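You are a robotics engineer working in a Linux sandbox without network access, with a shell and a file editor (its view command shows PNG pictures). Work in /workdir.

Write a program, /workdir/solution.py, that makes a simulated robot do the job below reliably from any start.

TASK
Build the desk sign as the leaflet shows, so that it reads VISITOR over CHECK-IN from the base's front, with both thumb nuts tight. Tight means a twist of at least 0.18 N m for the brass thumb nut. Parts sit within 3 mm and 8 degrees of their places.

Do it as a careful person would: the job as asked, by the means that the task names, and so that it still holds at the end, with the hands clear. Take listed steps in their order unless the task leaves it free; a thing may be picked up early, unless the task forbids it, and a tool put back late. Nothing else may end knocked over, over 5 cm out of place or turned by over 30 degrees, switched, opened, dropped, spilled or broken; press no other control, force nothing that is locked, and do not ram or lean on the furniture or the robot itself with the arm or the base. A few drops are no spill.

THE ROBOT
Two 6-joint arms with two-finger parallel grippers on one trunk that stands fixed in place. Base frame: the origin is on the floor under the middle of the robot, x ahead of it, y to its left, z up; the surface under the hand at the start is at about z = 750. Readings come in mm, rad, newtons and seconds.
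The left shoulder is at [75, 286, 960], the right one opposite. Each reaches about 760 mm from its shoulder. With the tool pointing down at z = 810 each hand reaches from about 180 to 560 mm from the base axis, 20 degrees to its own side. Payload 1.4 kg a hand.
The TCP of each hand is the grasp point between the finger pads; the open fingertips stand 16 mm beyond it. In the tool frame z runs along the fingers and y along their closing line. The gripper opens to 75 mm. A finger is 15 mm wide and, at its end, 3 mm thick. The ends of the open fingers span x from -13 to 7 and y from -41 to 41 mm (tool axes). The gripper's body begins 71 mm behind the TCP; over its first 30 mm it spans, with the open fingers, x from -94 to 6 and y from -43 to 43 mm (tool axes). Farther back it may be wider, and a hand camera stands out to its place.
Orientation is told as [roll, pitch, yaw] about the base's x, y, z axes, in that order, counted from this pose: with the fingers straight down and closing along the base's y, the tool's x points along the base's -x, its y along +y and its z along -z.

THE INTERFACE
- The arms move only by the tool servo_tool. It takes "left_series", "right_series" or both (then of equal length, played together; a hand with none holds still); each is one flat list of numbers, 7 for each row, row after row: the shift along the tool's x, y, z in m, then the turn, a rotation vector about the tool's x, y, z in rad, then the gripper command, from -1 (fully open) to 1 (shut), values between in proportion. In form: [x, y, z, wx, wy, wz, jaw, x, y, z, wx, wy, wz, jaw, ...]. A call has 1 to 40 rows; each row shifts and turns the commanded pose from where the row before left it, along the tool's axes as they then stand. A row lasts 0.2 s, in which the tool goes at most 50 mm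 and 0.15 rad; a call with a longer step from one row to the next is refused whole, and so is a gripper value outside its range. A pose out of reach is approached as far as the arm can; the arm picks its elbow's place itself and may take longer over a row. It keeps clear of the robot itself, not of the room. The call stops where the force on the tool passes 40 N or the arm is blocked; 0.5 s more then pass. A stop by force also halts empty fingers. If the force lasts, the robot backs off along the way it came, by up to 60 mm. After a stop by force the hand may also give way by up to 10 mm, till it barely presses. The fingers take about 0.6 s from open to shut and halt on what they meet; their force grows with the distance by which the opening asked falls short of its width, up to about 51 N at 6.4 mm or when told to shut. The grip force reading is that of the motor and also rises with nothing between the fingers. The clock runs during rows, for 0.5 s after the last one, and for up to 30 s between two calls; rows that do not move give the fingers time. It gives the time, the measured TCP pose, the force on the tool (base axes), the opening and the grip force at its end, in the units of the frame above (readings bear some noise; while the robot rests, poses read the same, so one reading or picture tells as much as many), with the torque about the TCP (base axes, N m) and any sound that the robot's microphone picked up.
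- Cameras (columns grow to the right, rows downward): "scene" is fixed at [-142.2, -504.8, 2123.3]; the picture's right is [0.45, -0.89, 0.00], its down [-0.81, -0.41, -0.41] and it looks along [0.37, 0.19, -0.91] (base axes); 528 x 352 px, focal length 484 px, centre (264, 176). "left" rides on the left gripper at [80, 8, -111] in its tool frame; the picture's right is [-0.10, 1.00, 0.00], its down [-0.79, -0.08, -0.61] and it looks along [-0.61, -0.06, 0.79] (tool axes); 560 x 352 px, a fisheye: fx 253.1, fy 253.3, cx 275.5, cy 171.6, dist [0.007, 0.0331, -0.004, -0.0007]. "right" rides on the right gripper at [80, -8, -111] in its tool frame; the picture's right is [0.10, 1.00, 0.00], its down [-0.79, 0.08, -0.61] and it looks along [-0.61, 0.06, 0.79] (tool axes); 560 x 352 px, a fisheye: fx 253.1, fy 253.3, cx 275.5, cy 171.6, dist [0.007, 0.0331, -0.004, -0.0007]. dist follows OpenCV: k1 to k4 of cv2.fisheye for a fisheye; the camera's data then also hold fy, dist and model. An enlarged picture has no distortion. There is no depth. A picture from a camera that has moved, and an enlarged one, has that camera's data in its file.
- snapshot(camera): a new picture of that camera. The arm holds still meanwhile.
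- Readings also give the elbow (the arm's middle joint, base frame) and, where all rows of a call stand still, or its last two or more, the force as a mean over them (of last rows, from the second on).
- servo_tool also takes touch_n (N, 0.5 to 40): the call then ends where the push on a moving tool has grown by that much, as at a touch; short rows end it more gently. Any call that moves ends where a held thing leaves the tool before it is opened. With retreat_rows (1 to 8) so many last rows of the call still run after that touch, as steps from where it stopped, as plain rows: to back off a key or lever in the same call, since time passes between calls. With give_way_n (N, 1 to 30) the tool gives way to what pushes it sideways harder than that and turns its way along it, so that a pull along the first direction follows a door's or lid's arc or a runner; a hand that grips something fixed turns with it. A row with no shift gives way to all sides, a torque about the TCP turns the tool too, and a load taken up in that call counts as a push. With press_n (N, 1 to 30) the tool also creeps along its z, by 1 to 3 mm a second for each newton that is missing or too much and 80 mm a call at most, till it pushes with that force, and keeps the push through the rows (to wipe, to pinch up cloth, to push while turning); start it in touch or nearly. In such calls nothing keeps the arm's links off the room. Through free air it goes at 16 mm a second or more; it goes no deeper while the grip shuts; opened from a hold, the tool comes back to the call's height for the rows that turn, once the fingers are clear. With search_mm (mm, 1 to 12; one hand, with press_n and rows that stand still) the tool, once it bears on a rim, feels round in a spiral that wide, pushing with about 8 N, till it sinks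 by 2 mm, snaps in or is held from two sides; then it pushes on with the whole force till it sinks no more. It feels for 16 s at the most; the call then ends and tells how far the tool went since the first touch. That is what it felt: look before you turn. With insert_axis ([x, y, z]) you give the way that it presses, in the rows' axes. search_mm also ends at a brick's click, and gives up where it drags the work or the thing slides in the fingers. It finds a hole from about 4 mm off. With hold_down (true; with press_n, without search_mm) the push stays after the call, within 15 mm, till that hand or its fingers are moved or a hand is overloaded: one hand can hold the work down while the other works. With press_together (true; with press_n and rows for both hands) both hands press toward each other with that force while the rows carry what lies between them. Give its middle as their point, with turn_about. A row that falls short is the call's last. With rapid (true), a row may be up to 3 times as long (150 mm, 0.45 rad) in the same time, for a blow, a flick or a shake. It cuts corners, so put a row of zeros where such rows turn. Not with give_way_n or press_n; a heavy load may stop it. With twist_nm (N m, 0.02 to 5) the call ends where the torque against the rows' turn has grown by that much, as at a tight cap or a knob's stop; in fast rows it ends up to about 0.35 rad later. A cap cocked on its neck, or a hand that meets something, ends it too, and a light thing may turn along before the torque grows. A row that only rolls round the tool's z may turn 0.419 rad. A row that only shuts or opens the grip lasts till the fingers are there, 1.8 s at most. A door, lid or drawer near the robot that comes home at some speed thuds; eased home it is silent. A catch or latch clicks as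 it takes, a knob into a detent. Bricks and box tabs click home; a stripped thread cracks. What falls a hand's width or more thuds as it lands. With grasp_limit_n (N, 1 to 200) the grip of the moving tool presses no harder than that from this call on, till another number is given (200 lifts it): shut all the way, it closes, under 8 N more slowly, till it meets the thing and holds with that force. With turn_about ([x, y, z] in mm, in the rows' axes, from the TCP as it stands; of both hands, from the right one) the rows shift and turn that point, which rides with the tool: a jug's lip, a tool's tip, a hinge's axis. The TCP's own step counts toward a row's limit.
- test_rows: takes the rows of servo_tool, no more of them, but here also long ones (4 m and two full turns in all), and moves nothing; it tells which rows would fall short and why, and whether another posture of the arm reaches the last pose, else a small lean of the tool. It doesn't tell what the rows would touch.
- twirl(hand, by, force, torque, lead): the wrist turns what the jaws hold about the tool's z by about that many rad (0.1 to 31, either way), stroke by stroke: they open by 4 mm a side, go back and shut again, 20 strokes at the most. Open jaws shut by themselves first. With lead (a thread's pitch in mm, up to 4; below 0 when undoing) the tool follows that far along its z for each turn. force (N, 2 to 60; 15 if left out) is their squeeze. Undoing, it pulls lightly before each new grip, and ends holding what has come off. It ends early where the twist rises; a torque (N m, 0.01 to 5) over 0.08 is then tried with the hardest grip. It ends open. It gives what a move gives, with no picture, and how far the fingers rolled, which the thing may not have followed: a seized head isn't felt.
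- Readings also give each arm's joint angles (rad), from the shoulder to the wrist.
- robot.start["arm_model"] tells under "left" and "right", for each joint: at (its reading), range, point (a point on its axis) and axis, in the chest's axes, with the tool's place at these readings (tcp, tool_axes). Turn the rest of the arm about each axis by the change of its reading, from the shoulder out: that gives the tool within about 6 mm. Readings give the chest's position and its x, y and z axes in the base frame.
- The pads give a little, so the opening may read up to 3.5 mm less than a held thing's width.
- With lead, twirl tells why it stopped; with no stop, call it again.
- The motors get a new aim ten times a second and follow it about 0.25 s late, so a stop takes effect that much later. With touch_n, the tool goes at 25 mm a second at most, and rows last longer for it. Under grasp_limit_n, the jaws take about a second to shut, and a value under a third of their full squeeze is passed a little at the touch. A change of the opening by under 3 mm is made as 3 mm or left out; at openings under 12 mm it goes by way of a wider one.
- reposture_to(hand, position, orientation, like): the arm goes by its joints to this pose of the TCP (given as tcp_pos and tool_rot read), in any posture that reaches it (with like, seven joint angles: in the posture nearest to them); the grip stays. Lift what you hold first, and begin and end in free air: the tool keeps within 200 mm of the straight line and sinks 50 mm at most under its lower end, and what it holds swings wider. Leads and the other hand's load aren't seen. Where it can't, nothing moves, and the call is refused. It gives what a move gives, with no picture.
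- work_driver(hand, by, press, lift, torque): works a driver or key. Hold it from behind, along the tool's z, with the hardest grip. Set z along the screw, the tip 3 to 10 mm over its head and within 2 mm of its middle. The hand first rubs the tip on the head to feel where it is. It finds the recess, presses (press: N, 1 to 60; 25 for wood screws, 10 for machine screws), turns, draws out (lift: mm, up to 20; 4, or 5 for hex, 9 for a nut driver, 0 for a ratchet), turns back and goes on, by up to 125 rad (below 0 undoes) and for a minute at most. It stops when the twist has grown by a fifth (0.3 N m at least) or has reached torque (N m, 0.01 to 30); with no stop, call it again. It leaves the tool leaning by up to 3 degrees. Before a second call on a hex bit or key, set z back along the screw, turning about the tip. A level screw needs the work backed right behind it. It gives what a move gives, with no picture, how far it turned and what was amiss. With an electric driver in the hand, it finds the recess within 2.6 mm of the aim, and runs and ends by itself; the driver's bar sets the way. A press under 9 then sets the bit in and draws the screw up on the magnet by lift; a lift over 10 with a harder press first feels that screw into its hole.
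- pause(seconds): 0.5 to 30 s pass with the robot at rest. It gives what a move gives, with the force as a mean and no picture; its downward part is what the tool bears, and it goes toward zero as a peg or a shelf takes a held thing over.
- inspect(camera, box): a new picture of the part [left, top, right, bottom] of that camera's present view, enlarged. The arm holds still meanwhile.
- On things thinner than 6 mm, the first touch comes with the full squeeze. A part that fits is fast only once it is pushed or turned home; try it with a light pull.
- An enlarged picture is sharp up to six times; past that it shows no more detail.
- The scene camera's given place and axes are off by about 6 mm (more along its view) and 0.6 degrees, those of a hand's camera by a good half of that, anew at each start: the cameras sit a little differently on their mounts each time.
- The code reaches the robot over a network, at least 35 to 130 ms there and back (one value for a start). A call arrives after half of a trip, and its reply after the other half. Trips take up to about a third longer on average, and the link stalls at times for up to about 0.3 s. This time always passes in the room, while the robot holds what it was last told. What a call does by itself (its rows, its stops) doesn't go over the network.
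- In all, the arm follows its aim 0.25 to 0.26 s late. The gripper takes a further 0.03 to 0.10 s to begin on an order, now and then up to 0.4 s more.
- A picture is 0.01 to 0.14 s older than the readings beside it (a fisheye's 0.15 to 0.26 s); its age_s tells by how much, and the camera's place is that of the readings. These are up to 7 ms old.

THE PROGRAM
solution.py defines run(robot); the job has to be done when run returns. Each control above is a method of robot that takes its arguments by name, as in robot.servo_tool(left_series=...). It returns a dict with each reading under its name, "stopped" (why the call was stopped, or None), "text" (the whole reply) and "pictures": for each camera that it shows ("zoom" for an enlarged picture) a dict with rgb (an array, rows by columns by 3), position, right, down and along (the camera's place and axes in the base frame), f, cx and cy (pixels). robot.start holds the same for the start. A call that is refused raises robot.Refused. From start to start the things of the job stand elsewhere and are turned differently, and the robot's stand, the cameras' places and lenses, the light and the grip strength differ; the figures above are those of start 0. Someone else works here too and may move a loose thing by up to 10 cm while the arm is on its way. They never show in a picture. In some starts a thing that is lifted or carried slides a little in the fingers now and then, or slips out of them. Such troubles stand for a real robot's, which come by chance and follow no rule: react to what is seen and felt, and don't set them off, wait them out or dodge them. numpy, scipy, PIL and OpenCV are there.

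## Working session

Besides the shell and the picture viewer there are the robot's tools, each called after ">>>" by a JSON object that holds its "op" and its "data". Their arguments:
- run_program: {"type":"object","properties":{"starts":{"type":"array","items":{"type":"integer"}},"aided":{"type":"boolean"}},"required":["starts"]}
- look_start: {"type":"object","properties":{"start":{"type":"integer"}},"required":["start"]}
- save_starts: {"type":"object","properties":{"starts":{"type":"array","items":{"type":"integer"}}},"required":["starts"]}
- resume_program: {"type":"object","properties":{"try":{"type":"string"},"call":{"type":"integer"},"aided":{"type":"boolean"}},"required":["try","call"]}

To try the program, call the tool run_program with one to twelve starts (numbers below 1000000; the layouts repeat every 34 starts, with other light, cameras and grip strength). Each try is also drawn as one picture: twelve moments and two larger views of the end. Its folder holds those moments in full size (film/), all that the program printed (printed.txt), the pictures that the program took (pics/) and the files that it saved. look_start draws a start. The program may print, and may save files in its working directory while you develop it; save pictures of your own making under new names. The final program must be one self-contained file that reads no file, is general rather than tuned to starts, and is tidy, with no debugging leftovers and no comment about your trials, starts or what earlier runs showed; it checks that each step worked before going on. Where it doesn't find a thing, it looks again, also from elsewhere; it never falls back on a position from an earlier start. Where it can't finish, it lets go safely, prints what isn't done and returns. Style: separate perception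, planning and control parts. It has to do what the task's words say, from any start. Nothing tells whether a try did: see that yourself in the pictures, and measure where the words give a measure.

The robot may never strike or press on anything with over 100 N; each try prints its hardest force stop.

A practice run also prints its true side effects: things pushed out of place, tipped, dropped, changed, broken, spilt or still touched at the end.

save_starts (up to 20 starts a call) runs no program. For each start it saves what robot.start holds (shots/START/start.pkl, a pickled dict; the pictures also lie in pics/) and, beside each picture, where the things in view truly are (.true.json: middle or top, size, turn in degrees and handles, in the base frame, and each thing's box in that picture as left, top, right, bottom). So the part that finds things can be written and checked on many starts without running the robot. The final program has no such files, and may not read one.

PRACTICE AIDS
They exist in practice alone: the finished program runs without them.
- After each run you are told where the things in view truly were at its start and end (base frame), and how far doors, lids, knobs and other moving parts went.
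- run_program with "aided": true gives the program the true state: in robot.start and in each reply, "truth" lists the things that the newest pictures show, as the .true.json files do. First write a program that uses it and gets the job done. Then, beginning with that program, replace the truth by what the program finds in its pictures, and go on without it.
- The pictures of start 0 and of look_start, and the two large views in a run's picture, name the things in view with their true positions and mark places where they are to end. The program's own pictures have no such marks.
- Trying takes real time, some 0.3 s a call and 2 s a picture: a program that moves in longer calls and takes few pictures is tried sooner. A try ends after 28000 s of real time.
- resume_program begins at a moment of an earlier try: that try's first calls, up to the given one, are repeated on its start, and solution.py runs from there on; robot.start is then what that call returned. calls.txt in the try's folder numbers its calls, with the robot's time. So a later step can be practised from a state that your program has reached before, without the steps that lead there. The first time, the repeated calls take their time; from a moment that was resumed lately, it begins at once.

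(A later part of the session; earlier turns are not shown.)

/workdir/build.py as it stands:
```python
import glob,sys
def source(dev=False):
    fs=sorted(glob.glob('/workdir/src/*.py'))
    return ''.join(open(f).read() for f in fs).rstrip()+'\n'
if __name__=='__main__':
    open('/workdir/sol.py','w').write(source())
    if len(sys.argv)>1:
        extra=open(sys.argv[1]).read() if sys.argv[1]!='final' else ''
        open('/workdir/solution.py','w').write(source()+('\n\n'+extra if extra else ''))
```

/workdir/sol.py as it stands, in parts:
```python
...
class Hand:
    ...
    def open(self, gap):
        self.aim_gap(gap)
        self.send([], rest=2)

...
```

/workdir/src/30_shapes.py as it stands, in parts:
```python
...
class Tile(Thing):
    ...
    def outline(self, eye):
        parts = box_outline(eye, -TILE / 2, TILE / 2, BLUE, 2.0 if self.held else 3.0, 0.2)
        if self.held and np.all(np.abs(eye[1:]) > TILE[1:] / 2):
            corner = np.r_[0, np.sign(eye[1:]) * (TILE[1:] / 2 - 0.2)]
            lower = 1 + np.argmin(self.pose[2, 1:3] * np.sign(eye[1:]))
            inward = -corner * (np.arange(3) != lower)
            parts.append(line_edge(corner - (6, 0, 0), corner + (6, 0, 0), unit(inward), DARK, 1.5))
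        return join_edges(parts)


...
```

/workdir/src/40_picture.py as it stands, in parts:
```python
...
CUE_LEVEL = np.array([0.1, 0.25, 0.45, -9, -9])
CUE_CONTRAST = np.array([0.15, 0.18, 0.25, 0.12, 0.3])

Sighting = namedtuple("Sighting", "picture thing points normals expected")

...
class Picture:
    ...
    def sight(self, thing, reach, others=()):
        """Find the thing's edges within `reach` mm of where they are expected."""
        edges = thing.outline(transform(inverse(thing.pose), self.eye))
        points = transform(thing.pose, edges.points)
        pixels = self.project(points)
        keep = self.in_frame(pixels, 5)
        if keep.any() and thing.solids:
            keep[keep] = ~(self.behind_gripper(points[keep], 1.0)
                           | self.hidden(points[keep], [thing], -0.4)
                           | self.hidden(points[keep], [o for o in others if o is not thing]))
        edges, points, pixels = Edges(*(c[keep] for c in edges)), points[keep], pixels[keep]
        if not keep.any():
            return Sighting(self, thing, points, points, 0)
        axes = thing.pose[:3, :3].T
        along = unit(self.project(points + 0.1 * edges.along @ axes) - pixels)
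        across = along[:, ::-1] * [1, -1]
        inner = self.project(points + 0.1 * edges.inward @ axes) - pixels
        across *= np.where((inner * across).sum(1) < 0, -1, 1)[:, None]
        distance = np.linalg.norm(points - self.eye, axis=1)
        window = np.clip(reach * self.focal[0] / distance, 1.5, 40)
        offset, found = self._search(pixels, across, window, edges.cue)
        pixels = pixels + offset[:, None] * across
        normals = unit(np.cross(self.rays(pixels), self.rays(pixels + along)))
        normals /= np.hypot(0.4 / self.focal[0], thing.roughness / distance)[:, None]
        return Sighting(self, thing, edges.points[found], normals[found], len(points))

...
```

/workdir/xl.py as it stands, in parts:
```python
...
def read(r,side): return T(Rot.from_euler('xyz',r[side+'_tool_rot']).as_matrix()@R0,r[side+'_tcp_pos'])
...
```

```bash
cd /workdir && cat src/90_worker.py src/95_job.py; cat devlog.py devx.py mk.sh e6.py k9.py
```

```text
# ======================================================================================
# Control: both hands at the desk
# ======================================================================================

class Worker:
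    """Looks around and moves things. One hand works at a time; the other is parked."""

    def __init__(self, robot):
        self.hands = {side: Hand(robot, side) for side in ("right", "left")}
        self.arms = [hand.arm for hand in self.hands.values()]
        self.active, self.scene, self.lookouts = self.hands["right"], None, {}
        self.doubtful, self.surveys = [], 0

    def park(self, hand):
        self._go(hand, read_posture(hand.arm, PARKED[hand.side]))

    def _go(self, hand, posture):
        points, route = gripper_points(round(max(hand.gap, (1 - hand.jaw) / 2 * MAX_GAP))), [posture]
        if hand.held is not None:
            points = np.r_[points, load_points(hand.held, hand.grip)]
        if self.scene is not None:
            route = plan_route(hand.arm, hand.joints, posture, points, Obstacles(self.scene.things(hand.held)))
        if route is None:
            raise Trouble(f"the {hand.side} arm finds no way")
        hand.follow(route, 0.6 * FAST if isinstance(hand.held, Rail) else FAST)

    def travel(self, hand, posture):
        if hand is not self.active:
            self.park(self.active)
            self.active = hand
        self._go(hand, posture)

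    def reach(self, hand, tool):
        self.travel(hand, hand.posture_for(tool))

    def survey(self):
        """Pictures of the whole desk, by arm."""
        pictures = {hand.arm: [] for hand in self.hands.values()}
        for hand in (self.hands["left"], self.hands["right"]):
            hand.aim_gap(MAX_GAP)
            for posture in survey_postures(hand.arm, self.surveys):
                self.travel(hand, posture)
                pictures[hand.arm].append(hand.look())
        self.surveys += 1
        return pictures

    def get_bearings(self):
        """Find all things, and with their help the arms' errors."""
        surveys = self.survey()
        for hand in self.hands.values():
            hand.arm.errors = Arm.TYPICAL.copy()
            hand.white = balance_white(surveys[hand.arm])
            for picture in surveys[hand.arm]:
                picture.white = hand.white
                picture.update()
        self.scene = Scene(surveys)
        for hand in self.hands.values():
            hand.lens.update()
            self.lookouts[hand] = Lookouts(hand.arm, hand.lens, self.scene.base)

    def look_at(self, targets):
        """Go where most of the targets can be seen; gives the hand and the targets in view."""
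        def choice(hand):
            score, posture, shown = self.lookouts[hand].choose(targets, self.scene, hand.joints)
            return score - 2 * (hand is not self.active), hand, posture, shown

        _, hand, posture, shown = max(map(choice, self.hands.values()), key=lambda found: found[0])
        if shown:
            hand.aim_gap(MAX_GAP)
            self.travel(hand, posture)
        return hand, shown

    def look_around(self, thing, place, count, size=None):
        """Pictures of a place from several sides; with a size, enlarged ones of that much."""
        pictures = []
        for _ in range(count):
            hand, shown = self.look_at([spot_target(thing, place, 6.0, [p.eye for p in pictures])])
            if shown:
                pictures.append(hand.zoom(place + box_corners([-size] * 3, [size] * 3)) if size else hand.look())
        return pictures

    def search(self, kind, place=None):
        """Look for lacking things of a kind around a place, and then everywhere."""
        if place is not None and kind is not Rail:
            self.scene.update(self.look_around(None, np.r_[place[:2], DESK + 30], 5))
        if self.scene.lacks(kind):
            self.scene.update(sum(self.survey().values(), []))

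    def study(self, thing):
        """Find out from close pictures how a tile or nut lies."""
        pictures = self.look_around(thing, thing.place, 3, thing.radius + 6)
        fit, found = fit_at(type(thing), pictures, thing.place, self.scene.things(thing))
        if fit < 0.5:
            raise Trouble(f"{thing.name} can't be made out", thing)
        thing.pose = found.pose_like(thing.pose)

    def read_letters(self, tiles):
        """Read the letters of these tiles, as far as their faces can be seen."""
        used = {tile: [] for tile in tiles}
        while True:
            targets = [face_target(t, used[t]) for t in tiles if t.letter is None and len(used[t]) < 4]
            hand, shown = self.look_at(targets) if targets else (None, [])
            if not shown:
                return
            for tile, *_ in shown:
                picture = hand.zoom(tile.corners)
                used[tile].append(picture.eye)
                letter, upside_down = read_face(tile, picture, self.scene.things(tile))
                if letter == "" or (letter and upside_down):
                    tile.pose = tile.pose @ HALF_TURNS[letter == ""]
                tile.letter = letter or None

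    def pick(self, hand, thing, grasp):
        tool = thing.pose @ grasp.entry
        hand.aim_gap(grasp.gap)
        self.reach(hand, backed(tool, leeway(hand.arm, tool, backed, APPROACHES)))
        self.doubtful.append(thing)
        self.scene.confirm(thing, hand.zoom(thing.corners, 90) if isinstance(thing, Nut) else hand.look())
        tool = thing.pose @ grasp.entry
        hand.line(backed(tool, 30), tool)
        hand.trim(tool, 1.2)
        hand.take(thing, grasp)
        hand.lift()

    def set_down(self, hand, plan, stage=None):
        """Leave the held thing on the desk."""
        thing = hand.held
        for _ in range(3):
            stage = stage or plan.stage_for(hand.arm, hand.grasp)
            tool = stage.release @ hand.grasp.tool
            self.reach(hand, raised(tool, leeway(hand.arm, tool, raised, LIFTS) or LIFTS[0]))
            hand.measure()
            tool = stage.release @ hand.grasp.tool
            if np.isfinite(grasp_cost(hand.arm, tool, hand.grasp, plan.obstacles, 0.0)):
                break
            stage = None
        else:
            raise Trouble(f"{thing.name} can't be set down")
        hand.line(raised(tool, 4), pace=10)
        hand.trim(raised(tool, 4), 1.5, 1)
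        hand.push([(raised(tool, -2), NO_FORCE)], hand.grip[:3, 3], 3)
        thing.pose = stage.rest
        hand.release()
        self.trust(thing)

    def trust(self, thing):
        """A thing that was handled is where it is thought to be."""
        self.doubtful = [other for other in self.doubtful if other is not thing]

    def handle(self, thing, goal=None, direct=True, shunned=()):
        """Take a thing up, and leave it at a stage unless the grasp suits the goal. Gives
        whether it could be taken at all."""
        if isinstance(thing, Nut) or not settled(thing.pose)[1]:
            self.study(thing)
        plan = Transfer(self.scene, thing, self.arms, goal, shunned)
        found = plan.first_hold(direct)
        if found is None:
            return False
        arm, grasp, alias, stage = found
        hand, thing.pose = self.hands[arm.side], thing.pose @ alias
        self.pick(hand, thing, grasp)
        if stage is not None:
            self.set_down(hand, plan, stage)
        return True

    def advance(self, thing, goal=None, direct=True):
        """Handle a thing, or else a neighbour that hinders the hand."""
        if not (self.handle(thing, goal, direct)
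                or any(self.handle(other, shunned=[thing]) for other in self.scene.neighbours(thing))):
            raise Trouble(f"there is no way to take {thing.name}", thing)

    def fetch(self, thing, goal):
        """Get a thing into a grasp that suits a goal; gives the hand that holds it."""
        for other in self.scene.in_the_way():
            if other is not thing:
                self.advance(other)
        for _ in range(6):
            self.advance(thing, goal)
            if self.active.held is thing:
                return self.active
        raise Trouble(f"{thing.name} doesn't get into a suitable grasp", thing)

    def free_hand(self):
        """After a trouble: put down what is still held, and get the hand clear."""
        hand, thing = self.active, self.active.held
        if hand.holds:
            hand.relax()
            hand.lift()
            hand.anchor()
            self.set_down(hand, Transfer(self.scene, thing, []))
            return
        if thing is not None:
            thing.pose = hand.tool @ hand.grip
        hand.release()
        hand.anchor()

    def recover(self):
        """Get the hand clear and find again what may have moved."""
        self.free_hand()
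        while self.doubtful:
            thing = self.doubtful[-1]
            self.scene.forget(thing)
            self.search(type(thing), thing.place)
            self.trust(thing)


# ======================================================================================
# The job
# ======================================================================================

class Job(Worker):
    """The leaflet's steps. Each is checked; it is due until it has passed, and again if the
    part that it built in turns out not to be there."""

    MOST_TROUBLES = 8

    def __init__(self, robot):
        super().__init__(robot)
        self.passed = {}
        self.steps = [("finding the parts", self.get_bearings),
                      *self.row_steps(LOWER_ROW, "lower"), ("the slotted rail", self.put_rail, True),
                      *self.row_steps(UPPER_ROW, "upper"), ("the top rail", self.put_rail, False)]
        for side, post in zip(("right", "left"), Base.posts):
            self.steps += [(f"starting the {side} nut", self.start_nut, post),
                           (f"tightening the {side} nut", self.tighten_nut, post)]

    def row_steps(self, row, name):
        return [*((f"tile {letter} in slot {index + 1} of the {name} row", self.put_tile, row, index)
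                  for index, letter in enumerate(row)), (f"checking the {name} row", self.check_row, row)]

    def steps_due(self):
        return [step for step in self.steps
                if step[0] not in self.passed or self.passed[step[0]] not in [None, *self.scene.built]]

    def host_of(self, row):
        return next(thing for thing in [self.scene.base, *self.scene.built] if getattr(thing, "row", "") == row)

    def tile_with(self, letter, goal):
        """A loose tile with this letter; tiles that can't be read where they lie are moved."""
        def effort(tile):
            return np.linalg.norm(tile.place - self.scene.base.place)

        for _ in range(8):
            if not any(tile.letter == letter for tile in self.scene.all_loose(Tile)):
                self.read_letters(self.scene.all_loose(Tile))
            found, unread = ([t for t in self.scene.all_loose(Tile) if t.letter == k] for k in (letter, None))
            if found:
                return min(found, key=effort)
            if unread:
                tile = min(unread, key=effort)
                self.study(tile)
                self.read_letters([tile])
                if tile.letter is None:
                    self.advance(tile, goal, direct=False)
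            elif self.scene.lacks(Tile):
                self.search(Tile)
            else:
                for tile in self.scene.all_loose(Tile):
                    tile.letter = None
        raise Trouble(f"no tile {letter} is found")

    def put_tile(self, row, index):
        host, hand = self.host_of(row), self.hands["right"]
        slots = [Slot(host, index, side) for side in (-1, 1)]
        obstacles = Obstacles(self.scene.things(*self.scene.all_loose(Tile), *self.scene.in_the_way()))

        @functools.lru_cache(maxsize=None)
        def goal(arm, grasp):
            return min(slot.cost(arm, grasp, obstacles) for slot in slots) if arm is hand.arm else np.inf

        tile = self.tile_with(row[index], goal)
        self.fetch(tile, goal)
        seating = Seating(hand, min(slots, key=lambda s: s.cost(hand.arm, hand.grasp, obstacles, 0.0)), self.scene)
        self.reach(hand, seating.tool(Seating.HIGH))
        seating.run()
        self.scene.build_in(tile, Slot(host, index).seat)
        hand.release()
        picture = hand.zoom(transform(tile.pose, box_corners((-20, -50, -24), (20, 18, 24))))
        if abs(self.scene.rise(tile, np.zeros(3), host, picture)) > 3:
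            raise Trouble("the tile doesn't sit in its slot")
        self.trust(tile)
        return tile

    def check_row(self, row):
        """Read the row from the front."""
        tiles = [thing for thing in self.scene.built if isinstance(thing, Tile)][-len(row):]
        expected = [(tile.letter, tile.pose) for tile in tiles]
        for tile in tiles:
            tile.letter = None
        try:
            self.read_letters(tiles)
            wrong = [tile for tile, (letter, pose) in zip(tiles, expected)
                     if tile.letter not in (None, letter) or not np.allclose(tile.pose, pose)]
        finally:
            for tile, (letter, pose) in zip(tiles, expected):
                tile.letter, tile.pose = letter, pose
        if wrong:
            raise Trouble(f"the row doesn't read {row}", wrong[0])

    def put_rail(self, slotted):
        hand, base = self.hands["right"], self.scene.base
        if not any(rail.slotted == slotted for rail in self.scene.all_loose(Rail)):
            self.search(Rail)
            raise Trouble("a rail is not found")
        rail = next(rail for rail in self.scene.all_loose(Rail) if rail.slotted == slotted)
        obstacles = Obstacles(self.scene.things(rail, *self.scene.in_the_way()))
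        self.fetch(rail, lambda arm, grasp: rail_cost(arm, grasp, rail, base, obstacles) if arm is hand.arm else np.inf)
        mounting = Mounting(hand, self.scene)
        self.reach(hand, mounting.beside(15))
        mounting.run()
        self.scene.build_in(rail, base.pose @ shift(0, 0, rail.seat))
        hand.release()
        for post in Base.posts:
            if abs(self.rise_at(rail, np.array([*post, rail.height]), post)) > 2.5:
                raise Trouble("the rail doesn't sit on its seat")
        self.trust(rail)
        return rail

    def rise_at(self, thing, point, post):
        """How far a point of a part on a post lies over its place."""
        base = self.scene.base
        points = transform(base.pose, box_corners((-20, -20, 10), (20, 20, 150)) + (*post, 0))
        ahead = transform(thing.pose, point) - 22 * base.pose[:3, 0]
        hand, _ = self.look_at([Target(thing, ahead[None], -base.pose[:3, 0], (0.35, 1.0), [], 0.0)])
        return self.scene.rise(thing, point, base, hand.zoom(points))

    def start_nut(self, post):
        tip = transform(self.scene.base.pose, (*post, POST_TIP))
        if not self.scene.all_loose(Nut):
            self.search(Nut)
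            raise Trouble("a thumb nut is not found")
        nut = min(self.scene.all_loose(Nut), key=lambda nut: np.linalg.norm(nut.place - tip))
        hand = self.fetch(nut, functools.lru_cache(maxsize=None)(functools.partial(nut_cost, tip=tip)))
        threading = Threading(hand, post, self.scene)
        self.reach(hand, threading.tool(NUT_HOVER, threading.yaws[0]))
        threading.run()
        self.scene.build_in(nut, self.scene.base.pose @ shift(*post, POST_TIP))
        hand.release()
        self.trust(nut)
        return nut

    def tighten_nut(self, post):
        seat = self.scene.base.pose @ shift(*post, NUT_SEAT)
        nut = min(self.scene.built, key=lambda thing: np.linalg.norm(thing.place - seat[:3, 3]))
        screwing = max((Screwing(hand, post, self.scene, nut) for hand in self.hands.values()),
                       key=lambda screwing: len(screwing.yaws) + 3 * (screwing.hand is self.active))
        screwing.hand.aim_gap(screwing.OPEN)
        self.reach(screwing.hand, screwing.above())
        screwing.run()
        screwing.hand.release()
        nut.pose = seat
        if abs(self.rise_at(nut, np.zeros(3), post)) > 2.5:
            raise Trouble("the nut doesn't sit on the rail")

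    def work(self):
        """Do the steps that are due; gives the trouble at which it gives up, if any."""
        troubles, shaken = Counter(), False
        while self.steps_due():
            name, action, *arguments = self.steps_due()[0]
            try:
                if shaken and self.scene is not None:
                    self.recover()
                else:
                    self.passed[name] = action(*arguments)
                shaken = False
            except Trouble as trouble:
                troubles[name] += 1
                if troubles[name] >= self.MOST_TROUBLES:
                    return trouble
                self.doubtful += [trouble.thing] * (trouble.thing is not None)
                shaken = True
        return None

    def leave(self):
        """Let go of what is held and take both hands out of the way."""
        for hand in (self.active, *self.hands.values()):
            try:
                if hand.held is not None:
                    self.free_hand()
                self.park(hand)
            except Trouble as trouble:
                print(f"The {hand.side} hand stays where it is: {trouble}.")


def run(robot):
    job = Job(robot)
    trouble = job.work()
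    job.leave()
    if trouble is None:
        print("The sign reads VISITOR over CHECK-IN, and both thumb nuts are tight.")
    else:
        print(f"Not done ({trouble}):", "; ".join(step[0] for step in job.steps_due()))
# ---- dev logging (appended after devx)
import traceback, json, zlib
LOG = []
class Proxy:
    def __init__(s, robot, calls=0):
        s._r, s.calls, s.t, s.start, s.Refused = robot, calls, robot.start['t'], robot.start, robot.Refused
    def __getattr__(s, n):
        f = getattr(s._r, n)
        def g(**k):
            s.calls += 1
            r = f(**k); s.t = r.get('t', s.t) or s.t
            if r.get('stopped') or re.search('thud|click|crack|sound|hear', r['text']): log('  REPLY', r['text'][:300].replace('\n', ' | '))
            return r
        return g
PX = [None]
_lf = [None]
def log(*a):
    if _lf[0] is None: _lf[0] = open('log.txt', 'w', buffering=1)
    print(f'{PX[0].t:7.1f} #{PX[0].calls}', *a, file=_lf[0])
def nm(t): return f"{type(t).__name__}{getattr(t,'letter','') or ''}@{t.place.round().astype(int)}"
def pz(p): return f"{p[:3,3].round(1)} z{p[2,:3].round(2)} yaw{heading(p[:3,0] if abs(p[2,0])<.8 else p[:3,2])/DEG:.0f}"
def gs(g): return f"w{g.width:.0f} z{np.round(g.tool[:3,2],2)} tip{transform(g.tool,(0,0,16)).round()} c{g.cost:.1f}" + (' SKEW' if g.entry is not g.tool else '')
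def wrap(owner, name, before=None, after=None):
    f = owner[name] if isinstance(owner, dict) else getattr(owner, name)
    def g(*a, **k):
        c = before(*a, **k) if before else None
        r = f(*a, **k)
        if after: after(r, c, *a, **k)
        return r
    g.__name__ = name
    owner.__setitem__(name, g) if isinstance(owner, dict) else setattr(owner, name, g)
def dbg(p, things, tag):
    k = 2 if p.distortion is not None else 1
    im = cv2.resize((255 * (p.rgb[..., ::-1] / 255.)**.75).astype('u1'), None, fx=k, fy=k, interpolation=cv2.INTER_CUBIC)
    for t in things:
        e = t.outline(transform(inverse(t.pose), p.eye))
        for uv in p.project(transform(t.pose, e.points)):
            if np.abs(uv).max() < 2000: cv2.circle(im, tuple(int(round(v * 16)) for v in (uv + .5) * k - .5), 12, (0, 255, 0), -1, cv2.LINE_AA, 4)
    cv2.putText(im, f'#{PX[0].calls} {tag}', (5, 15), 0, .5, (0, 255, 255))
    cv2.imwrite(f'd{PX[0].calls:04d}_{tag.split()[0]}.jpg', im)
_ti = Trouble.__init__
def _tinit(s, m, thing=None):
    _ti(s, m, thing); log('TROUBLE', m, thing and nm(thing), '<', ' '.join(f.name for f in traceback.extract_stack()[-9:-1][::-1] if f.name != 'g'))
Trouble.__init__ = _tinit
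FIT = [0]
wrap(globals(), 'refine', None, lambda r, c, *a, **k: FIT.__setitem__(0, r))
def _conf(self, thing, picture):
    before = thing.pose
    try: _conf0(self, thing, picture)
    finally:
        d = deg6(difference(before, thing.pose)); log(f'  confirm {nm(thing)} fit {FIT[0]:.2f}', d.round(1))
        if FIT[0] < .7 or np.abs(d).max() > 3: dbg(picture, [thing], 'confirm')
_conf0 = Scene.confirm; Scene.confirm = _conf
def _fih(thing, grip, picture):
    try:
        r = _fih0(thing, grip, picture); fit = agreement([picture.sight(thing, 1)]); d = deg6(difference(grip, r))
        log(f'  in hand fit {fit:.2f} (tool axes)', d.round(1))
        if fit < .7 or np.abs(d).max() > 3: dbg(picture, [thing], 'hand')
        return r
    except Trouble:
        dbg(picture, [thing], 'hand'); raise
_fih0 = find_in_hand; find_in_hand = _fih
def _seen(r, c, self, thing, picture, *w): log(f'  as_seen fit {FIT[0]:.2f}', deg6(difference(thing.pose, r.pose)).round(1)[2:])
wrap(Scene, 'as_seen', None, _seen)
def _rise(r, c, self, thing, point, host, picture):
    log(f'  rise {nm(thing)} {r:.1f} fit {FIT[0]:.2f}')
    if abs(r) > 1.5 or FIT[0] < .6 or not isinstance(thing, Tile): dbg(picture, [thing, host], 'rise')
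wrap(Scene, 'rise', None, _rise)
wrap(globals(), 'read_face', None, lambda r, c, tile, picture, others: log('  read', nm(tile), r))
wrap(Worker, 'study', lambda s, t: t.pose, lambda r, c, s, t: log('  study', nm(t), pz(c), '->', pz(t.pose), f'fit {FIT[0]:.2f}'))
wrap(Worker, 'pick', lambda s, h, t, g: log(' pick', h.side, nm(t), pz(t.pose), gs(g)), lambda r, c, s, h, t, g: log(f'  held gap {h.gap}'))
wrap(Worker, 'set_down', None, lambda r, c, s, h, p, st=None: log(' set down', nm(p.thing), pz(p.thing.pose)))
wrap(Worker, 'search', lambda s, k, p=None: log(' search', k.__name__, p), lambda r, c, s, *a: log(' now', [nm(t) for t in s.scene.loose]))
wrap(Worker, 'survey', lambda s: log(' survey'))
wrap(Worker, 'get_bearings', None, lambda r, c, s: log('scene', '\n   '.join(f'{type(t).__name__} {pz(t.pose)}' for t in s.scene.things())))
wrap(Seating, 'push', None, lambda r, c, s, *a, **k: log('  seat', a[-1][1], s.felt().round(1)))
wrap(Seating, 'touch_down', None, lambda r, c, s: log('  touched', s.felt().round(1), 'side', s.slot.side))
wrap(Mounting, 'push', None, lambda r, c, s, *a, **k: log('  mount', s.felt().round(1), 'gap', s.hand.gap))
wrap(Threading, 'push', None, lambda r, c, s, *a: log('  thread', s.felt().round(1), 'gap', s.hand.gap, 'M', s.hand.twist, len(a[1])))
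wrap(Screwing, 'turn', None, lambda r, c, s, y: log(f'  turn {s.yaw/DEG:.1f} (aim {y[-1]/DEG:.1f}) M {s.hand.twist} gap {s.hand.gap} at', (s.hand.tool[:3, 3] - s.tip).round(1)))
wrap(Screwing, 'tighten', lambda s: log(' tighten', np.round(s.friction, 2)), lambda r, c, s: log(' tight', r))
def save(job, path):
    robots = [h.__dict__.pop('robot') for h in job.hands.values()]
    readings = [h.reading for h in job.hands.values()]
    for h in job.hands.values(): h.reading = {k: v for k, v in h.reading.items() if k != 'pictures'}; h.lens.masks = {}
    steps = job.__dict__.pop('steps')
    rgbs = [h.lens.rgb for h in job.hands.values()]
    for h in job.hands.values(): h.lens.rgb = np.zeros_like(h.lens.rgb)
    import io; b = io.BytesIO(); _P(b).dump(job); open(path, 'wb').write(zlib.compress(b.getvalue(), 1))
    job.steps = steps
    for h, r, d, rgb in zip(job.hands.values(), robots, readings, rgbs): h.robot, h.reading, h.lens.rgb = r, d, rgb
def restore(path, robot):
    import io; job = _U(io.BytesIO(zlib.decompress(open(path, 'rb').read()))).load()
    for h in job.hands.values(): h.robot = robot
    keep = dict(job.__dict__); wi = Worker.__init__; Worker.__init__ = lambda s, r: None
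    Job.__init__(job, robot); Worker.__init__ = wi; job.__dict__.update(keep)
    return job
def _step(name):
    def before(s, *a):
        log('STEP', name, *a); save(s, f'job{PX[0].calls:04d}.pkl')
    wrap(Job, name, before)
for _name in ('put_tile', 'check_row', 'put_rail', 'start_nut', 'tighten_nut', 'recover'): _step(_name)
def begin(robot, resume=None):
    PX[0] = Proxy(robot, int(re.search(r'job(\d+)', resume).group(1)) if resume else 0)
    return restore(resume, PX[0]) if resume else Job(PX[0])
# ---- dev helpers (appended to the sources for experiments)
import pickle, sys, os, re, time
np.set_printoptions(precision=2, suppress=True, linewidth=200, legacy="1.25")
class _U(pickle.Unpickler):
    def find_class(self, m, n):
        return globals()[n] if m in ('sol', 'solution', '__main__', __name__) and n in globals() else super().find_class(m, n)
def start_number():
    return int(re.search(r'start(\d+)', os.getcwd()).group(1))
def load_cal(hands):
    C = _U(open(f'/workdir/cal/cal{start_number()}.pkl', 'rb')).load()
    for k, h in hands.items():
        h.arm.errors = C['arms'][k].errors; h.white = C['pics'][k][0].white
    return C
def deg6(t): return np.r_[t[:3] / DEG, t[3:]]
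def rel(a, b):
    m = inverse(a) @ b; return deg6(np.r_[rotation_vector(m), m[:3, 3]])
_n = [0]
def show(p, things, tag='', reach=1.5, others=()):
    k = 2 if p.distortion is not None else 1
    im = cv2.resize((255 * (p.rgb[..., ::-1] / 255.)**.75).astype('u1'), None, fx=k, fy=k, interpolation=cv2.INTER_CUBIC)
    for t in things:
        e = t.outline(transform(inverse(t.pose), p.eye))
        for uv in p.project(transform(t.pose, e.points)):
            if np.abs(uv).max() < 2000: cv2.circle(im, tuple(int(round(v * 16)) for v in (uv + .5) * k - .5), 12, (0, 255, 0), -1, cv2.LINE_AA, 4)
    cv2.putText(im, tag, (5, 15), 0, .5, (0, 255, 255)); _n[0] += 1
    cv2.imwrite(f'dbg_{_n[0]:03d}.png', im)
def brief(h):
    r = h.reading; s = h.side
    return f"t={r['t']:.1f} stop={r['stopped']} F={np.array(r[s+'_wrist_force'])} M={np.array(r[s+'_moment'])} gap={r[s+'_finger_gap']} gf={r[s+'_grasp_force']} lag={(h.command-h.joints)*1000}"
class _P(pickle.Pickler):
    def persistent_id(self, o):
        return o.__name__ if isinstance(o, type) and globals().get(o.__name__) is o and o.__module__ == __name__ else None
_U.persistent_load = lambda self, n: globals()[n]
def dump(o, path):
    with open(path, 'wb') as f: _P(f).dump(o)
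def load(path): return _U(open(path, 'rb')).load()
#!/bin/bash
cd /workdir; cat devx.py devlog.py $1 > v/_extra.py; python build.py v/_extra.py; python -c "import ast;ast.parse(open('solution.py').read())"
def run(robot):
    job = begin(robot); shots = []
    wrap(Hand, 'look', None, lambda r, c, h: shots.append(('look', r)))
    wrap(Hand, 'zoom', None, lambda r, c, h, *a: shots.append(('zoom', r)))
    out = {}
    try:
        job.get_bearings(); out['n_survey'] = len(shots); out['before'] = [(t, t.pose) for t in job.scene.loose]; t0 = PX[0].t
        out['reads'] = []
        wrap(globals(), 'read_face', lambda t, p, o: out['reads'].append((t, t.pose, p)))
        job.read_letters(job.scene.all_loose(Tile)); t1 = PX[0].t
        out['studies'] = []
        for t in job.scene.loose:
            if isinstance(t, Nut) or (isinstance(t, Tile) and (t.letter is None or abs(t.pose[2, 2]) < .99)):
                n, pose = len(shots), t.pose
                try: job.study(t)
                except Trouble: pass
                out['studies'].append((t, pose, [s[1] for s in shots[n:]]))
        print(f"t {t0:.0f} {t1:.0f} {PX[0].t:.0f}", ''.join(sorted(t.letter or '?' for t in job.scene.all_loose(Tile))), len(job.scene.all_loose(Nut)), len(job.scene.all_loose(Rail)))
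        job.leave()
    except Exception:
        log(traceback.format_exc()); print(traceback.format_exc()[-600:])
    for _, p in shots: p.masks = {}
    out.update(scene=job.scene, arms={k: h.arm for k, h in job.hands.items()}, survey=[p for _, p in shots[:out.get('n_survey', 99)]])
    dump(out, 'survey.pkl')
from rd import *
def rebuild(D):
    surveys={}
    for side in ('right','left'):
        arm=D['arms'][side]; arm.errors=Arm.TYPICAL.copy(); surveys[arm]=[p for p in D['survey'] if p.arm is arm]
        for p in surveys[arm]: p.wobble=np.zeros(6); p.response=None; p.preload=np.clip(2*p.preload,-1,1); p.update()
    return Scene(surveys)
def offs(p,sc):
    out=[]
    for t in sc.all_loose(Tile):
        if np.linalg.norm(t.place-p.eye)<330 and p.shows('open',t.corners)[0].all():
            seen=Tile(t.pose); f=refine(seen,[p],sc.things(t),(6,4,2),spread_along(frame(np.linalg.svd((t.place-p.eye)[None])[2][::-1].T),np.r_[[1e-4]*3,8,8,.01]),900)
            if f>.6: out.append(np.linalg.norm(seen.place-t.place))
    return out
if __name__=='__main__':
  for s in map(int,sys.argv[1:]):
    D=sload(s); t0=time.time(); sc=rebuild(D); dt=time.time()-t0; E={}
    pairs=[(t['centre'][0]+1j*t['centre'][1],(lambda m:m.place[0]+1j*m.place[1])(min(sc.all_loose(Tile),key=lambda m:np.linalg.norm(m.place-t['centre'])))) for t in truth(s) if 'tile' in t['name']]
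    a,b=np.array(pairs).T; r=((a-a.mean())*(b-b.mean()).conj()).sum(); r/=abs(r); print(s,round(dt),'s; err',np.sort(abs(r*(b-b.mean())-(a-a.mean()))).round(1)[[7,-2,-1]],len(sc.loose))
    for p,k,h,c,_ in D.get('extra',[]):
        p.preload=preload_of(c,p.joints); p.wobble=np.zeros(6); p.update(); E.setdefault((p.arm.side,k),[]).extend(offs(p,sc))
    print('   ',{k:np.percentile(v,(50,90,100)).round(1) for k,v in E.items()},flush=True)
```

```bash
cd /workdir && cat k10.py rd.py off.py tr.py q2.py; ls runs | tail -30
```

```text
from rd import *
for s in map(int,sys.argv[1:]):
    D=sload(s); sc=D['scene']; allp=D['survey']+[e[0] for e in D['extra'] if e[1]=='slow']; tiles=[]
    for arm in D['arms'].values():
        e=arm.errors; arm.errors=Arm.TYPICAL.copy(); arm.errors[:18]=e[:18]; arm.errors[18:24]=np.r_[e[18:21],e[21],e[23:25]]
    old=[p.pose for p in allp]
    for p in allp: p.response=None; p.update()
    # bring the arm model back onto the old poses
    for arm in D['arms'].values():
      for it in range(3):
        A=np.eye(35); b=(Arm.TYPICAL-arm.errors)/Arm.SPREAD
        for p,o in zip(allp,old):
            if p.arm is arm:
                p.wobble=np.zeros(6); p.update(); m=inverse(p.pose)@o; J=arm.camera_response(p.joints,p.preload)/WOBBLE[:,None]; A+=J.T@J; b+=J.T@(np.r_[rotation_vector(m),m[:3,3]]/WOBBLE)
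        arm.errors=arm.errors+np.linalg.solve(A,b)*Arm.SPREAD
    for p in allp: p.update()
    pairs=[]
    for t in truth(s):
        if 'tile' in t['name'] and t['tilt']==0:
            q=Tile(frame(rot_z((t['yaw']+90)*DEG),t['centre'])@shift(.5,0,0)); tiles.append(q)
            m=min(sc.all_loose(Tile),key=lambda m:np.linalg.norm(m.place-q.place)); pairs.append((q.place[0]+1j*q.place[1],m.place[0]+1j*m.place[1]))
    a,b=np.array(pairs).T; r=((a-a.mean())*(b-b.mean()).conj()).sum(); scale=abs(r)/(abs(a-a.mean())**2).sum(); r/=abs(r); o=a.mean()-r*b.mean(); M=frame(rot_z(np.angle(r)),(o.real,o.imag,0))
    for arm in D['arms'].values(): move_arm(arm,[p for p in allp if p.arm is arm],M)
    for t in sc.things(): t.pose=M@t.pose
    rails=sc.all_loose(Rail); things=[sc.base,*rails,*tiles]
    loose={q:(q.pose,np.r_[1e-5,1e-5,.4*DEG,.3,.3,.05]) for q in tiles}|{q:(frame(rot_z(heading(q.pose[:3,0])),(*q.place[:2],750 if q is sc.base else 764)),np.r_[ON_LEVEL[:5],.5]) for q in [sc.base,*rails]}
    for reach in (5,3,2):
        S=sight_all(allp,things,reach,sc.fixtures); adjust(S,loose,list(D['arms'].values()),WOBBLE*1.5,rounds=3,tolerance=max(1.5,reach))
    R={}
    for x in S:
        if not len(x.points): continue
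        p,t=x.picture,x.thing; e=t.outline(transform(inverse(t.pose),p.eye)); j=cKDTree(e.points).query(x.points)[1]
        loc=(transform(t.pose,x.points)-p.eye)@p.pose[:3,:3]; n=unit(x.normals); inw=e.inward[j]@t.pose[:3,:3].T@p.pose[:3,:3]
        mm=-(n*loc).sum(1)*np.sign((n*inw).sum(1)); dist=np.linalg.norm(loc,axis=1)
        for k in range(len(mm)):
            al=np.abs(e.along[j[k]]).argmax(); pt=x.points[k]
            if isinstance(t,Tile): key=('tile',['x','y','z'][al]+('' if al==2 else 'top' if pt[2]>0 else 'bot'))
            else: key=(type(t).__name__,['B','W','Br','BR','D'][e.cue[j[k]]]+'xyz'[al]+str(int(round(pt[2]))*(al!=2)))
            R.setdefault(key,[]).append((mm[k],dist[k]))
    print(s,'scale',round(scale,4),'(+ = found inward)')
    for key in sorted(R):
        v=np.array(R[key]); 
        if len(v)>150: print('  ',key,len(v),[round(np.median(v[(v[:,1]>a)&(v[:,1]<b),0]),2) for a,b in ((0,250),(250,350),(350,700))])
from off import *
import glob
import sol as S
class U(pickle.Unpickler):
    def find_class(s,m,n): return getattr(sol,n) if hasattr(sol,n) and m in('sol','__main__','solution') else super().find_class(m,n)
    def persistent_load(s,n): return getattr(sol,n)
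def sload(s):
    return U(open(sorted(glob.glob(f'runs/*_start{s}/survey.pkl'))[-1],'rb')).load()
def tletter(s,place):
    T=[t for t in truth(s%34) if 'tile' in t['name']]; t=min(T,key=lambda t:np.linalg.norm(place-t['centre']))
    if np.linalg.norm(place-t['centre'])>18: return None,None
    return ('-' if 'dash' in t['name'] else t['name'].split()[1].upper()),t
if __name__=='__main__':
    ims=[]
    for s in map(int,sys.argv[1:]):
        D=sload(s); sc=D['scene']
        for t,pose,p in D['reads']:
            seen=Tile(pose); f=refine(seen,[p],sc.things(t),(4,2),np.r_[[1*DEG]*3,2.,2.,1.]); v,d=face_view(p,seen.pose,sc.things(t))
            im=np.zeros((200,130,3),'u1')
            if v is not None:
                sco=sorted((cv2.matchTemplate(np.rot90(v,2*tu).copy(),glyph(l),cv2.TM_CCOEFF_NORMED).max(),l,tu) for l in STROKES for tu in range(1+(l not in SAME_UPSIDE_DOWN)))
                w=cv2.resize(np.clip(v*220/np.percentile(v,99),0,255).astype('u1'),None,fx=2,fy=2); im[:w.shape[0],:w.shape[1]]=w[...,None]
                cv2.putText(im,f'{sco[-1][1]}{sco[-1][0]:.2f} {sco[-2][1]}{sco[-2][0]:.2f}',(0,170),0,.45,(0,255,255)); cv2.putText(im,f'{tletter(s,t.place)[0]} d{d:.1f} m{marking(v):.2f}',(0,190),0,.45,(0,255,255))
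            else: cv2.putText(im,f'{tletter(s,t.place)[0]} none',(0,190),0,.45,(0,255,255))
            ims.append(im)
    mont(ims,'v/a.png',11)
"""offline helpers"""
import sys,os,time,pickle; sys.path.insert(0,'/workdir')
os.environ['OMP_NUM_THREADS']='1'; os.environ['OPENBLAS_NUM_THREADS']='1'
if not os.environ.get('NB'): os.system('python /workdir/build.py')
from sol import *
import sol, xl, sv
from mont import mont
from tr import truth
np.set_printoptions(precision=2,suppress=True,linewidth=200,legacy="1.25")
def survey(s):
    d=sv.load(s); arms={}; pics={'left':[],'right':[]}; zoom={}
    for p in d['pics']:
        side=p['side']
        if side not in arms: arms[side]=Arm(side,inverse(xl.read(p['reading'],side))@camera_pose(p))
        q=Picture(p,arms[side],arms[side].backward(p['cmd']),75.,np.zeros(3,'f4')); q.tag=p['tag']
        if p['tag']=='fingers': zoom[side]=q
        else: pics[side].append(q)
    for side in pics:
        w=balance_white(pics[side])
        for q in pics[side]+[zoom[side]]: q.white=w
    return arms,pics,zoom
def ortho(pics,z,x=(100,750),y=(-800,450),step=2.,far=450):
    X,Y=np.meshgrid(np.arange(x[1],x[0],-step),np.arange(y[1],y[0],-step),indexing='ij'); P=np.stack([X,Y,np.full_like(X,z)],-1)
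    acc=np.zeros(X.shape+(3,)); W=np.zeros(X.shape)+1e-12
    for p in pics:
        seen,_=p.shows('blue',P); dist=np.linalg.norm(P-p.eye,axis=-1); w=seen*(dist<far)*(300/dist)**4
        acc+=w[...,None]*sample(p.rgb,p.project(P)); W+=w
    return np.clip(acc/W[...,None]*1.3,0,255).astype('u1')[...,::-1].copy()
def draw(p,sightings,scale=2,gam=.75):
    im=cv2.resize((255*(p.rgb[...,::-1]/255.)**gam).astype('u1'),None,fx=scale,fy=scale,interpolation=cv2.INTER_CUBIC)
    for s in sightings:
        if s.picture is p and len(s.points):
            e=misfit(s)[0]
            for uv,k in zip(p.project(transform(s.thing.pose,s.points)),e):
                cv2.circle(im,tuple(int(round(v*16)) for v in (uv+.5)*scale-.5),14,(0,255,0) if abs(k)<2.5 else (0,0,255),-1,cv2.LINE_AA,4)
    return im
import json,glob,pickle
def truth(s):
    out=[]
    for c in ['scene','left','right']:
        d=json.load(open(f'shots/{s}/pics/000_{c}.true.json'))
        for t in d['things']:
            if not any(o['name']==t['name'] and o['centre']==t['centre'] for o in out): out.append(t)
    return out
if __name__=='__main__':
  for s in range(34):
    T=truth(s); d=pickle.load(open(f'shots/{s}/start.pkl','rb'))
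    print(s,len(T),'L',d['left_tcp_pos'],'R',d['right_tcp_pos'],'cam',d['pictures']['scene']['position'],d['pictures']['scene']['f'])
    print('    ',' '.join(f"{t['name'].replace('letter ','').replace(' tile','').replace(' rail','R')}({t['centre'][0]:.0f},{t['centre'][1]:.0f},{t['centre'][2]:.0f}|{t['yaw']:.0f}{'|T'+str(t['tilt']) if t['tilt'] else ''})" for t in T))
from rd import *
s=int(sys.argv[1]); D=sload(s); sc=D['scene']; ims=[]
for t,pose,pics in D['studies']:
    t.pose=pose
    for p in pics[:3]:
        im=(255*(p.rgb[...,::-1]/255.)**.75).astype('u1').copy()
        e=t.outline(transform(inverse(t.pose),p.eye))
        for uv in p.project(transform(t.pose,e.points)):
            if np.abs(uv).max()<2000: cv2.circle(im,tuple(int(round(v*16)) for v in uv),24,(0,255,0),-1,cv2.LINE_AA,4)
        cv2.putText(im,f'{p.arm.side[0]} {np.linalg.norm(p.eye-t.place):.0f} f{p.focal[0]:.0f} {im.shape[0]} {t.place.round()}',(5,25),0,.8,(0,255,255),2)
        ims.append(cv2.resize(im,(230,230),interpolation=cv2.INTER_AREA))
    ims+= [np.zeros((230,230,3),'u1')]*(3-len(pics[:3]))
mont(ims,'v/a.png',6)
008_start21
008_start22
009_start0
010_start0
010_start5
011_start0
011_start5
012_start5
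013_start0
013_start5
014_start0
014_start5
015_start0
015_start5
016_start0
016_start5
017_start5
018_start5
019_start5
020_start0
020_start5
021_start0
022_start1
022_start17
023_start23
023_start24
023_start25
023_start26
023_start27
023_start28
```

```bash
cd /workdir && python - <<'E'
import re
s=open('src/40_picture.py').read()
s=s.replace("""CUE_CONTRAST = np.array([0.15, 0.18, 0.25, 0.12, 0.3])
""","""CUE_CONTRAST = np.array([0.15, 0.18, 0.25, 0.12, 0.3])
CUE_BIAS = np.array([0.17, 0.15, 0.17, -0.25, 0.0])  # pixels by which edges show too far inward
""")
s=s.replace("""        pixels = pixels + offset[:, None] * across
""","""        pixels = pixels + (offset - CUE_BIAS[edges.cue])[:, None] * across
""")
open('src/40_picture.py','w').write(s)
E
(time python k10.py 23 24) 2>&1 | tail -50
```

```text
23 scale 1.0039 (+ = found inward)
   ('Base', 'BRx22') 1072 [0.08, -0.08, -0.37]
   ('Base', 'BRy22') 1981 [0.09, 0.32, 0.4]
   ('Base', 'Wx6') 151 [-0.13, 0.1, 0.15]
   ('Base', 'Wy22') 949 [-0.1, -0.2, -0.24]
   ('Base', 'Wy6') 594 [0.2, 0.04, -0.08]
   ('Base', 'Wz0') 3264 [0.08, 0.06, 0.13]
   ('Rail', 'BRx10') 402 [-0.1, -0.14, 0.34]
   ('Rail', 'BRx14') 1512 [0.01, -0.09, -0.24]
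   ('Rail', 'BRy10') 403 [-0.1, -0.17, 0.23]
   ('Rail', 'BRy14') 2315 [0.06, 0.02, 0.09]
   ('Rail', 'Wx0') 175 [-0.15, 0.11, 0.19]
   ('Rail', 'Wy0') 1451 [0.21, 0.07, -0.07]
   ('Rail', 'Wy10') 1085 [0.06, -0.01, -0.12]
   ('Rail', 'Wy14') 930 [-0.02, -0.1, -0.2]
   ('Rail', 'Wz0') 197 [0.16, 0.03, 0.02]
   ('tile', 'xbot') 547 [0.12, 0.15, 0.17]
   ('tile', 'xtop') 1138 [-0.02, 0.04, 0.14]
   ('tile', 'ybot') 1307 [0.03, 0.11, 0.12]
   ('tile', 'ytop') 2877 [-0.03, 0.01, 0.08]
   ('tile', 'z') 7531 [0.12, 0.11, 0.13]
24 scale 1.0044 (+ = found inward)
   ('Base', 'BRx22') 1389 [0.07, -0.1, -0.32]
   ('Base', 'BRy22') 2379 [0.13, 0.16, 0.26]
   ('Base', 'Wy22') 968 [-0.19, -0.18, -0.29]
   ('Base', 'Wy6') 925 [0.18, 0.07, 0.01]
   ('Base', 'Wz0') 3450 [0.11, 0.11, 0.21]
   ('Rail', 'BRx10') 412 [-0.08, -0.12, 0.25]
   ('Rail', 'BRx14') 1515 [0.01, -0.13, -0.31]
   ('Rail', 'BRy10') 418 [-0.12, -0.09, 0.31]
   ('Rail', 'BRy14') 2485 [0.05, -0.05, -0.02]
   ('Rail', 'Wy0') 1688 [0.15, 0.04, -0.07]
   ('Rail', 'Wy10') 1047 [-0.02, -0.05, -0.27]
   ('Rail', 'Wy14') 959 [-0.05, -0.1, -0.06]
   ('Rail', 'Wz0') 202 [-0.04, 0.1, 0.16]
   ('tile', 'xbot') 506 [0.09, 0.18, 0.31]
   ('tile', 'xtop') 1216 [-0.03, 0.06, 0.21]
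   ('tile', 'ybot') 1416 [0.1, 0.18, 0.17]
   ('tile', 'ytop') 2928 [0.01, 0.01, 0.1]
   ('tile', 'z') 8095 [0.13, 0.15, 0.21]

real	0m17.660s
user	0m17.393s
sys	0m0.176s
```

```bash
cd /workdir && sed -i 's/BLUE, 2.0 if self.held else 3.0, 0.2)/BLUE, 2.0 if self.held else 3.0, 0.25)/' src/30_shapes.py && python build.py && sed -i "s/r=((a-a.mean())\*(b-b.mean()).conj()).sum(); r\/=abs(r); print(s,/r=((a-a.mean())*(b-b.mean()).conj()).sum(); k=abs(r)\/(abs(a-a.mean())**2).sum(); r\/=abs(r); print(s,round(k,4),/" k9.py && (NB=1 python k9.py 23 24 25 > v/o1.txt & NB=1 python k9.py 26 27 28 > v/o2.txt; wait; cat v/o1.txt v/o2.txt)
```

```text
23 1.0 29 s; err [0.4 0.8 0.8] 19
    {('right', 'slow'): array([1.2, 2.5, 4.9]), ('right', 'fast'): array([1.5, 2.6, 3.3]), ('left', 'fast'): array([1.9, 3.3, 4.6]), ('left', 'slow'): array([1.7, 2.6, 3. ])}
24 1.0005 26 s; err [0.6 1.1 1.1] 19
    {('right', 'fast'): array([1.5, 2.8, 3. ]), ('right', 'slow'): array([1.2, 2.4, 4.5]), ('left', 'slow'): array([1.2, 2.2, 2.8]), ('left', 'fast'): array([1.1, 2.6, 3.3])}
25 0.9994 27 s; err [0.4 0.8 1.3] 19
    {('right', 'slow'): array([1.2, 2.4, 4.5]), ('right', 'fast'): array([1.8, 2.9, 3.4]), ('left', 'slow'): array([1.4, 2.2, 2.4]), ('left', 'fast'): array([1.1, 1.8, 2.6])}
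26 0.9988 28 s; err [0.5 1.2 1.5] 19
    {('right', 'slow'): array([1.1, 1.9, 2.8]), ('right', 'fast'): array([1. , 1.9, 4.2]), ('left', 'fast'): array([1.8, 3.6, 6.7]), ('left', 'slow'): array([1.2, 2.2, 2.6])}
27 1.0009 30 s; err [0.6 1.1 1.5] 19
    {('right', 'fast'): array([1.2, 2. , 2.3]), ('right', 'slow'): array([1.2, 2. , 3. ]), ('left', 'slow'): array([1.1, 1.6, 2.3]), ('left', 'fast'): array([1.5, 2.4, 3.6])}
28 0.9996 28 s; err [0.7 0.8 0.9] 19
    {('right', 'fast'): array([1.6, 2.2, 2.6]), ('right', 'slow'): array([1.1, 1.9, 2.3]), ('left', 'slow'): array([1.2, 2.3, 3.5]), ('left', 'fast'): array([1. , 2. , 2.8])}
```

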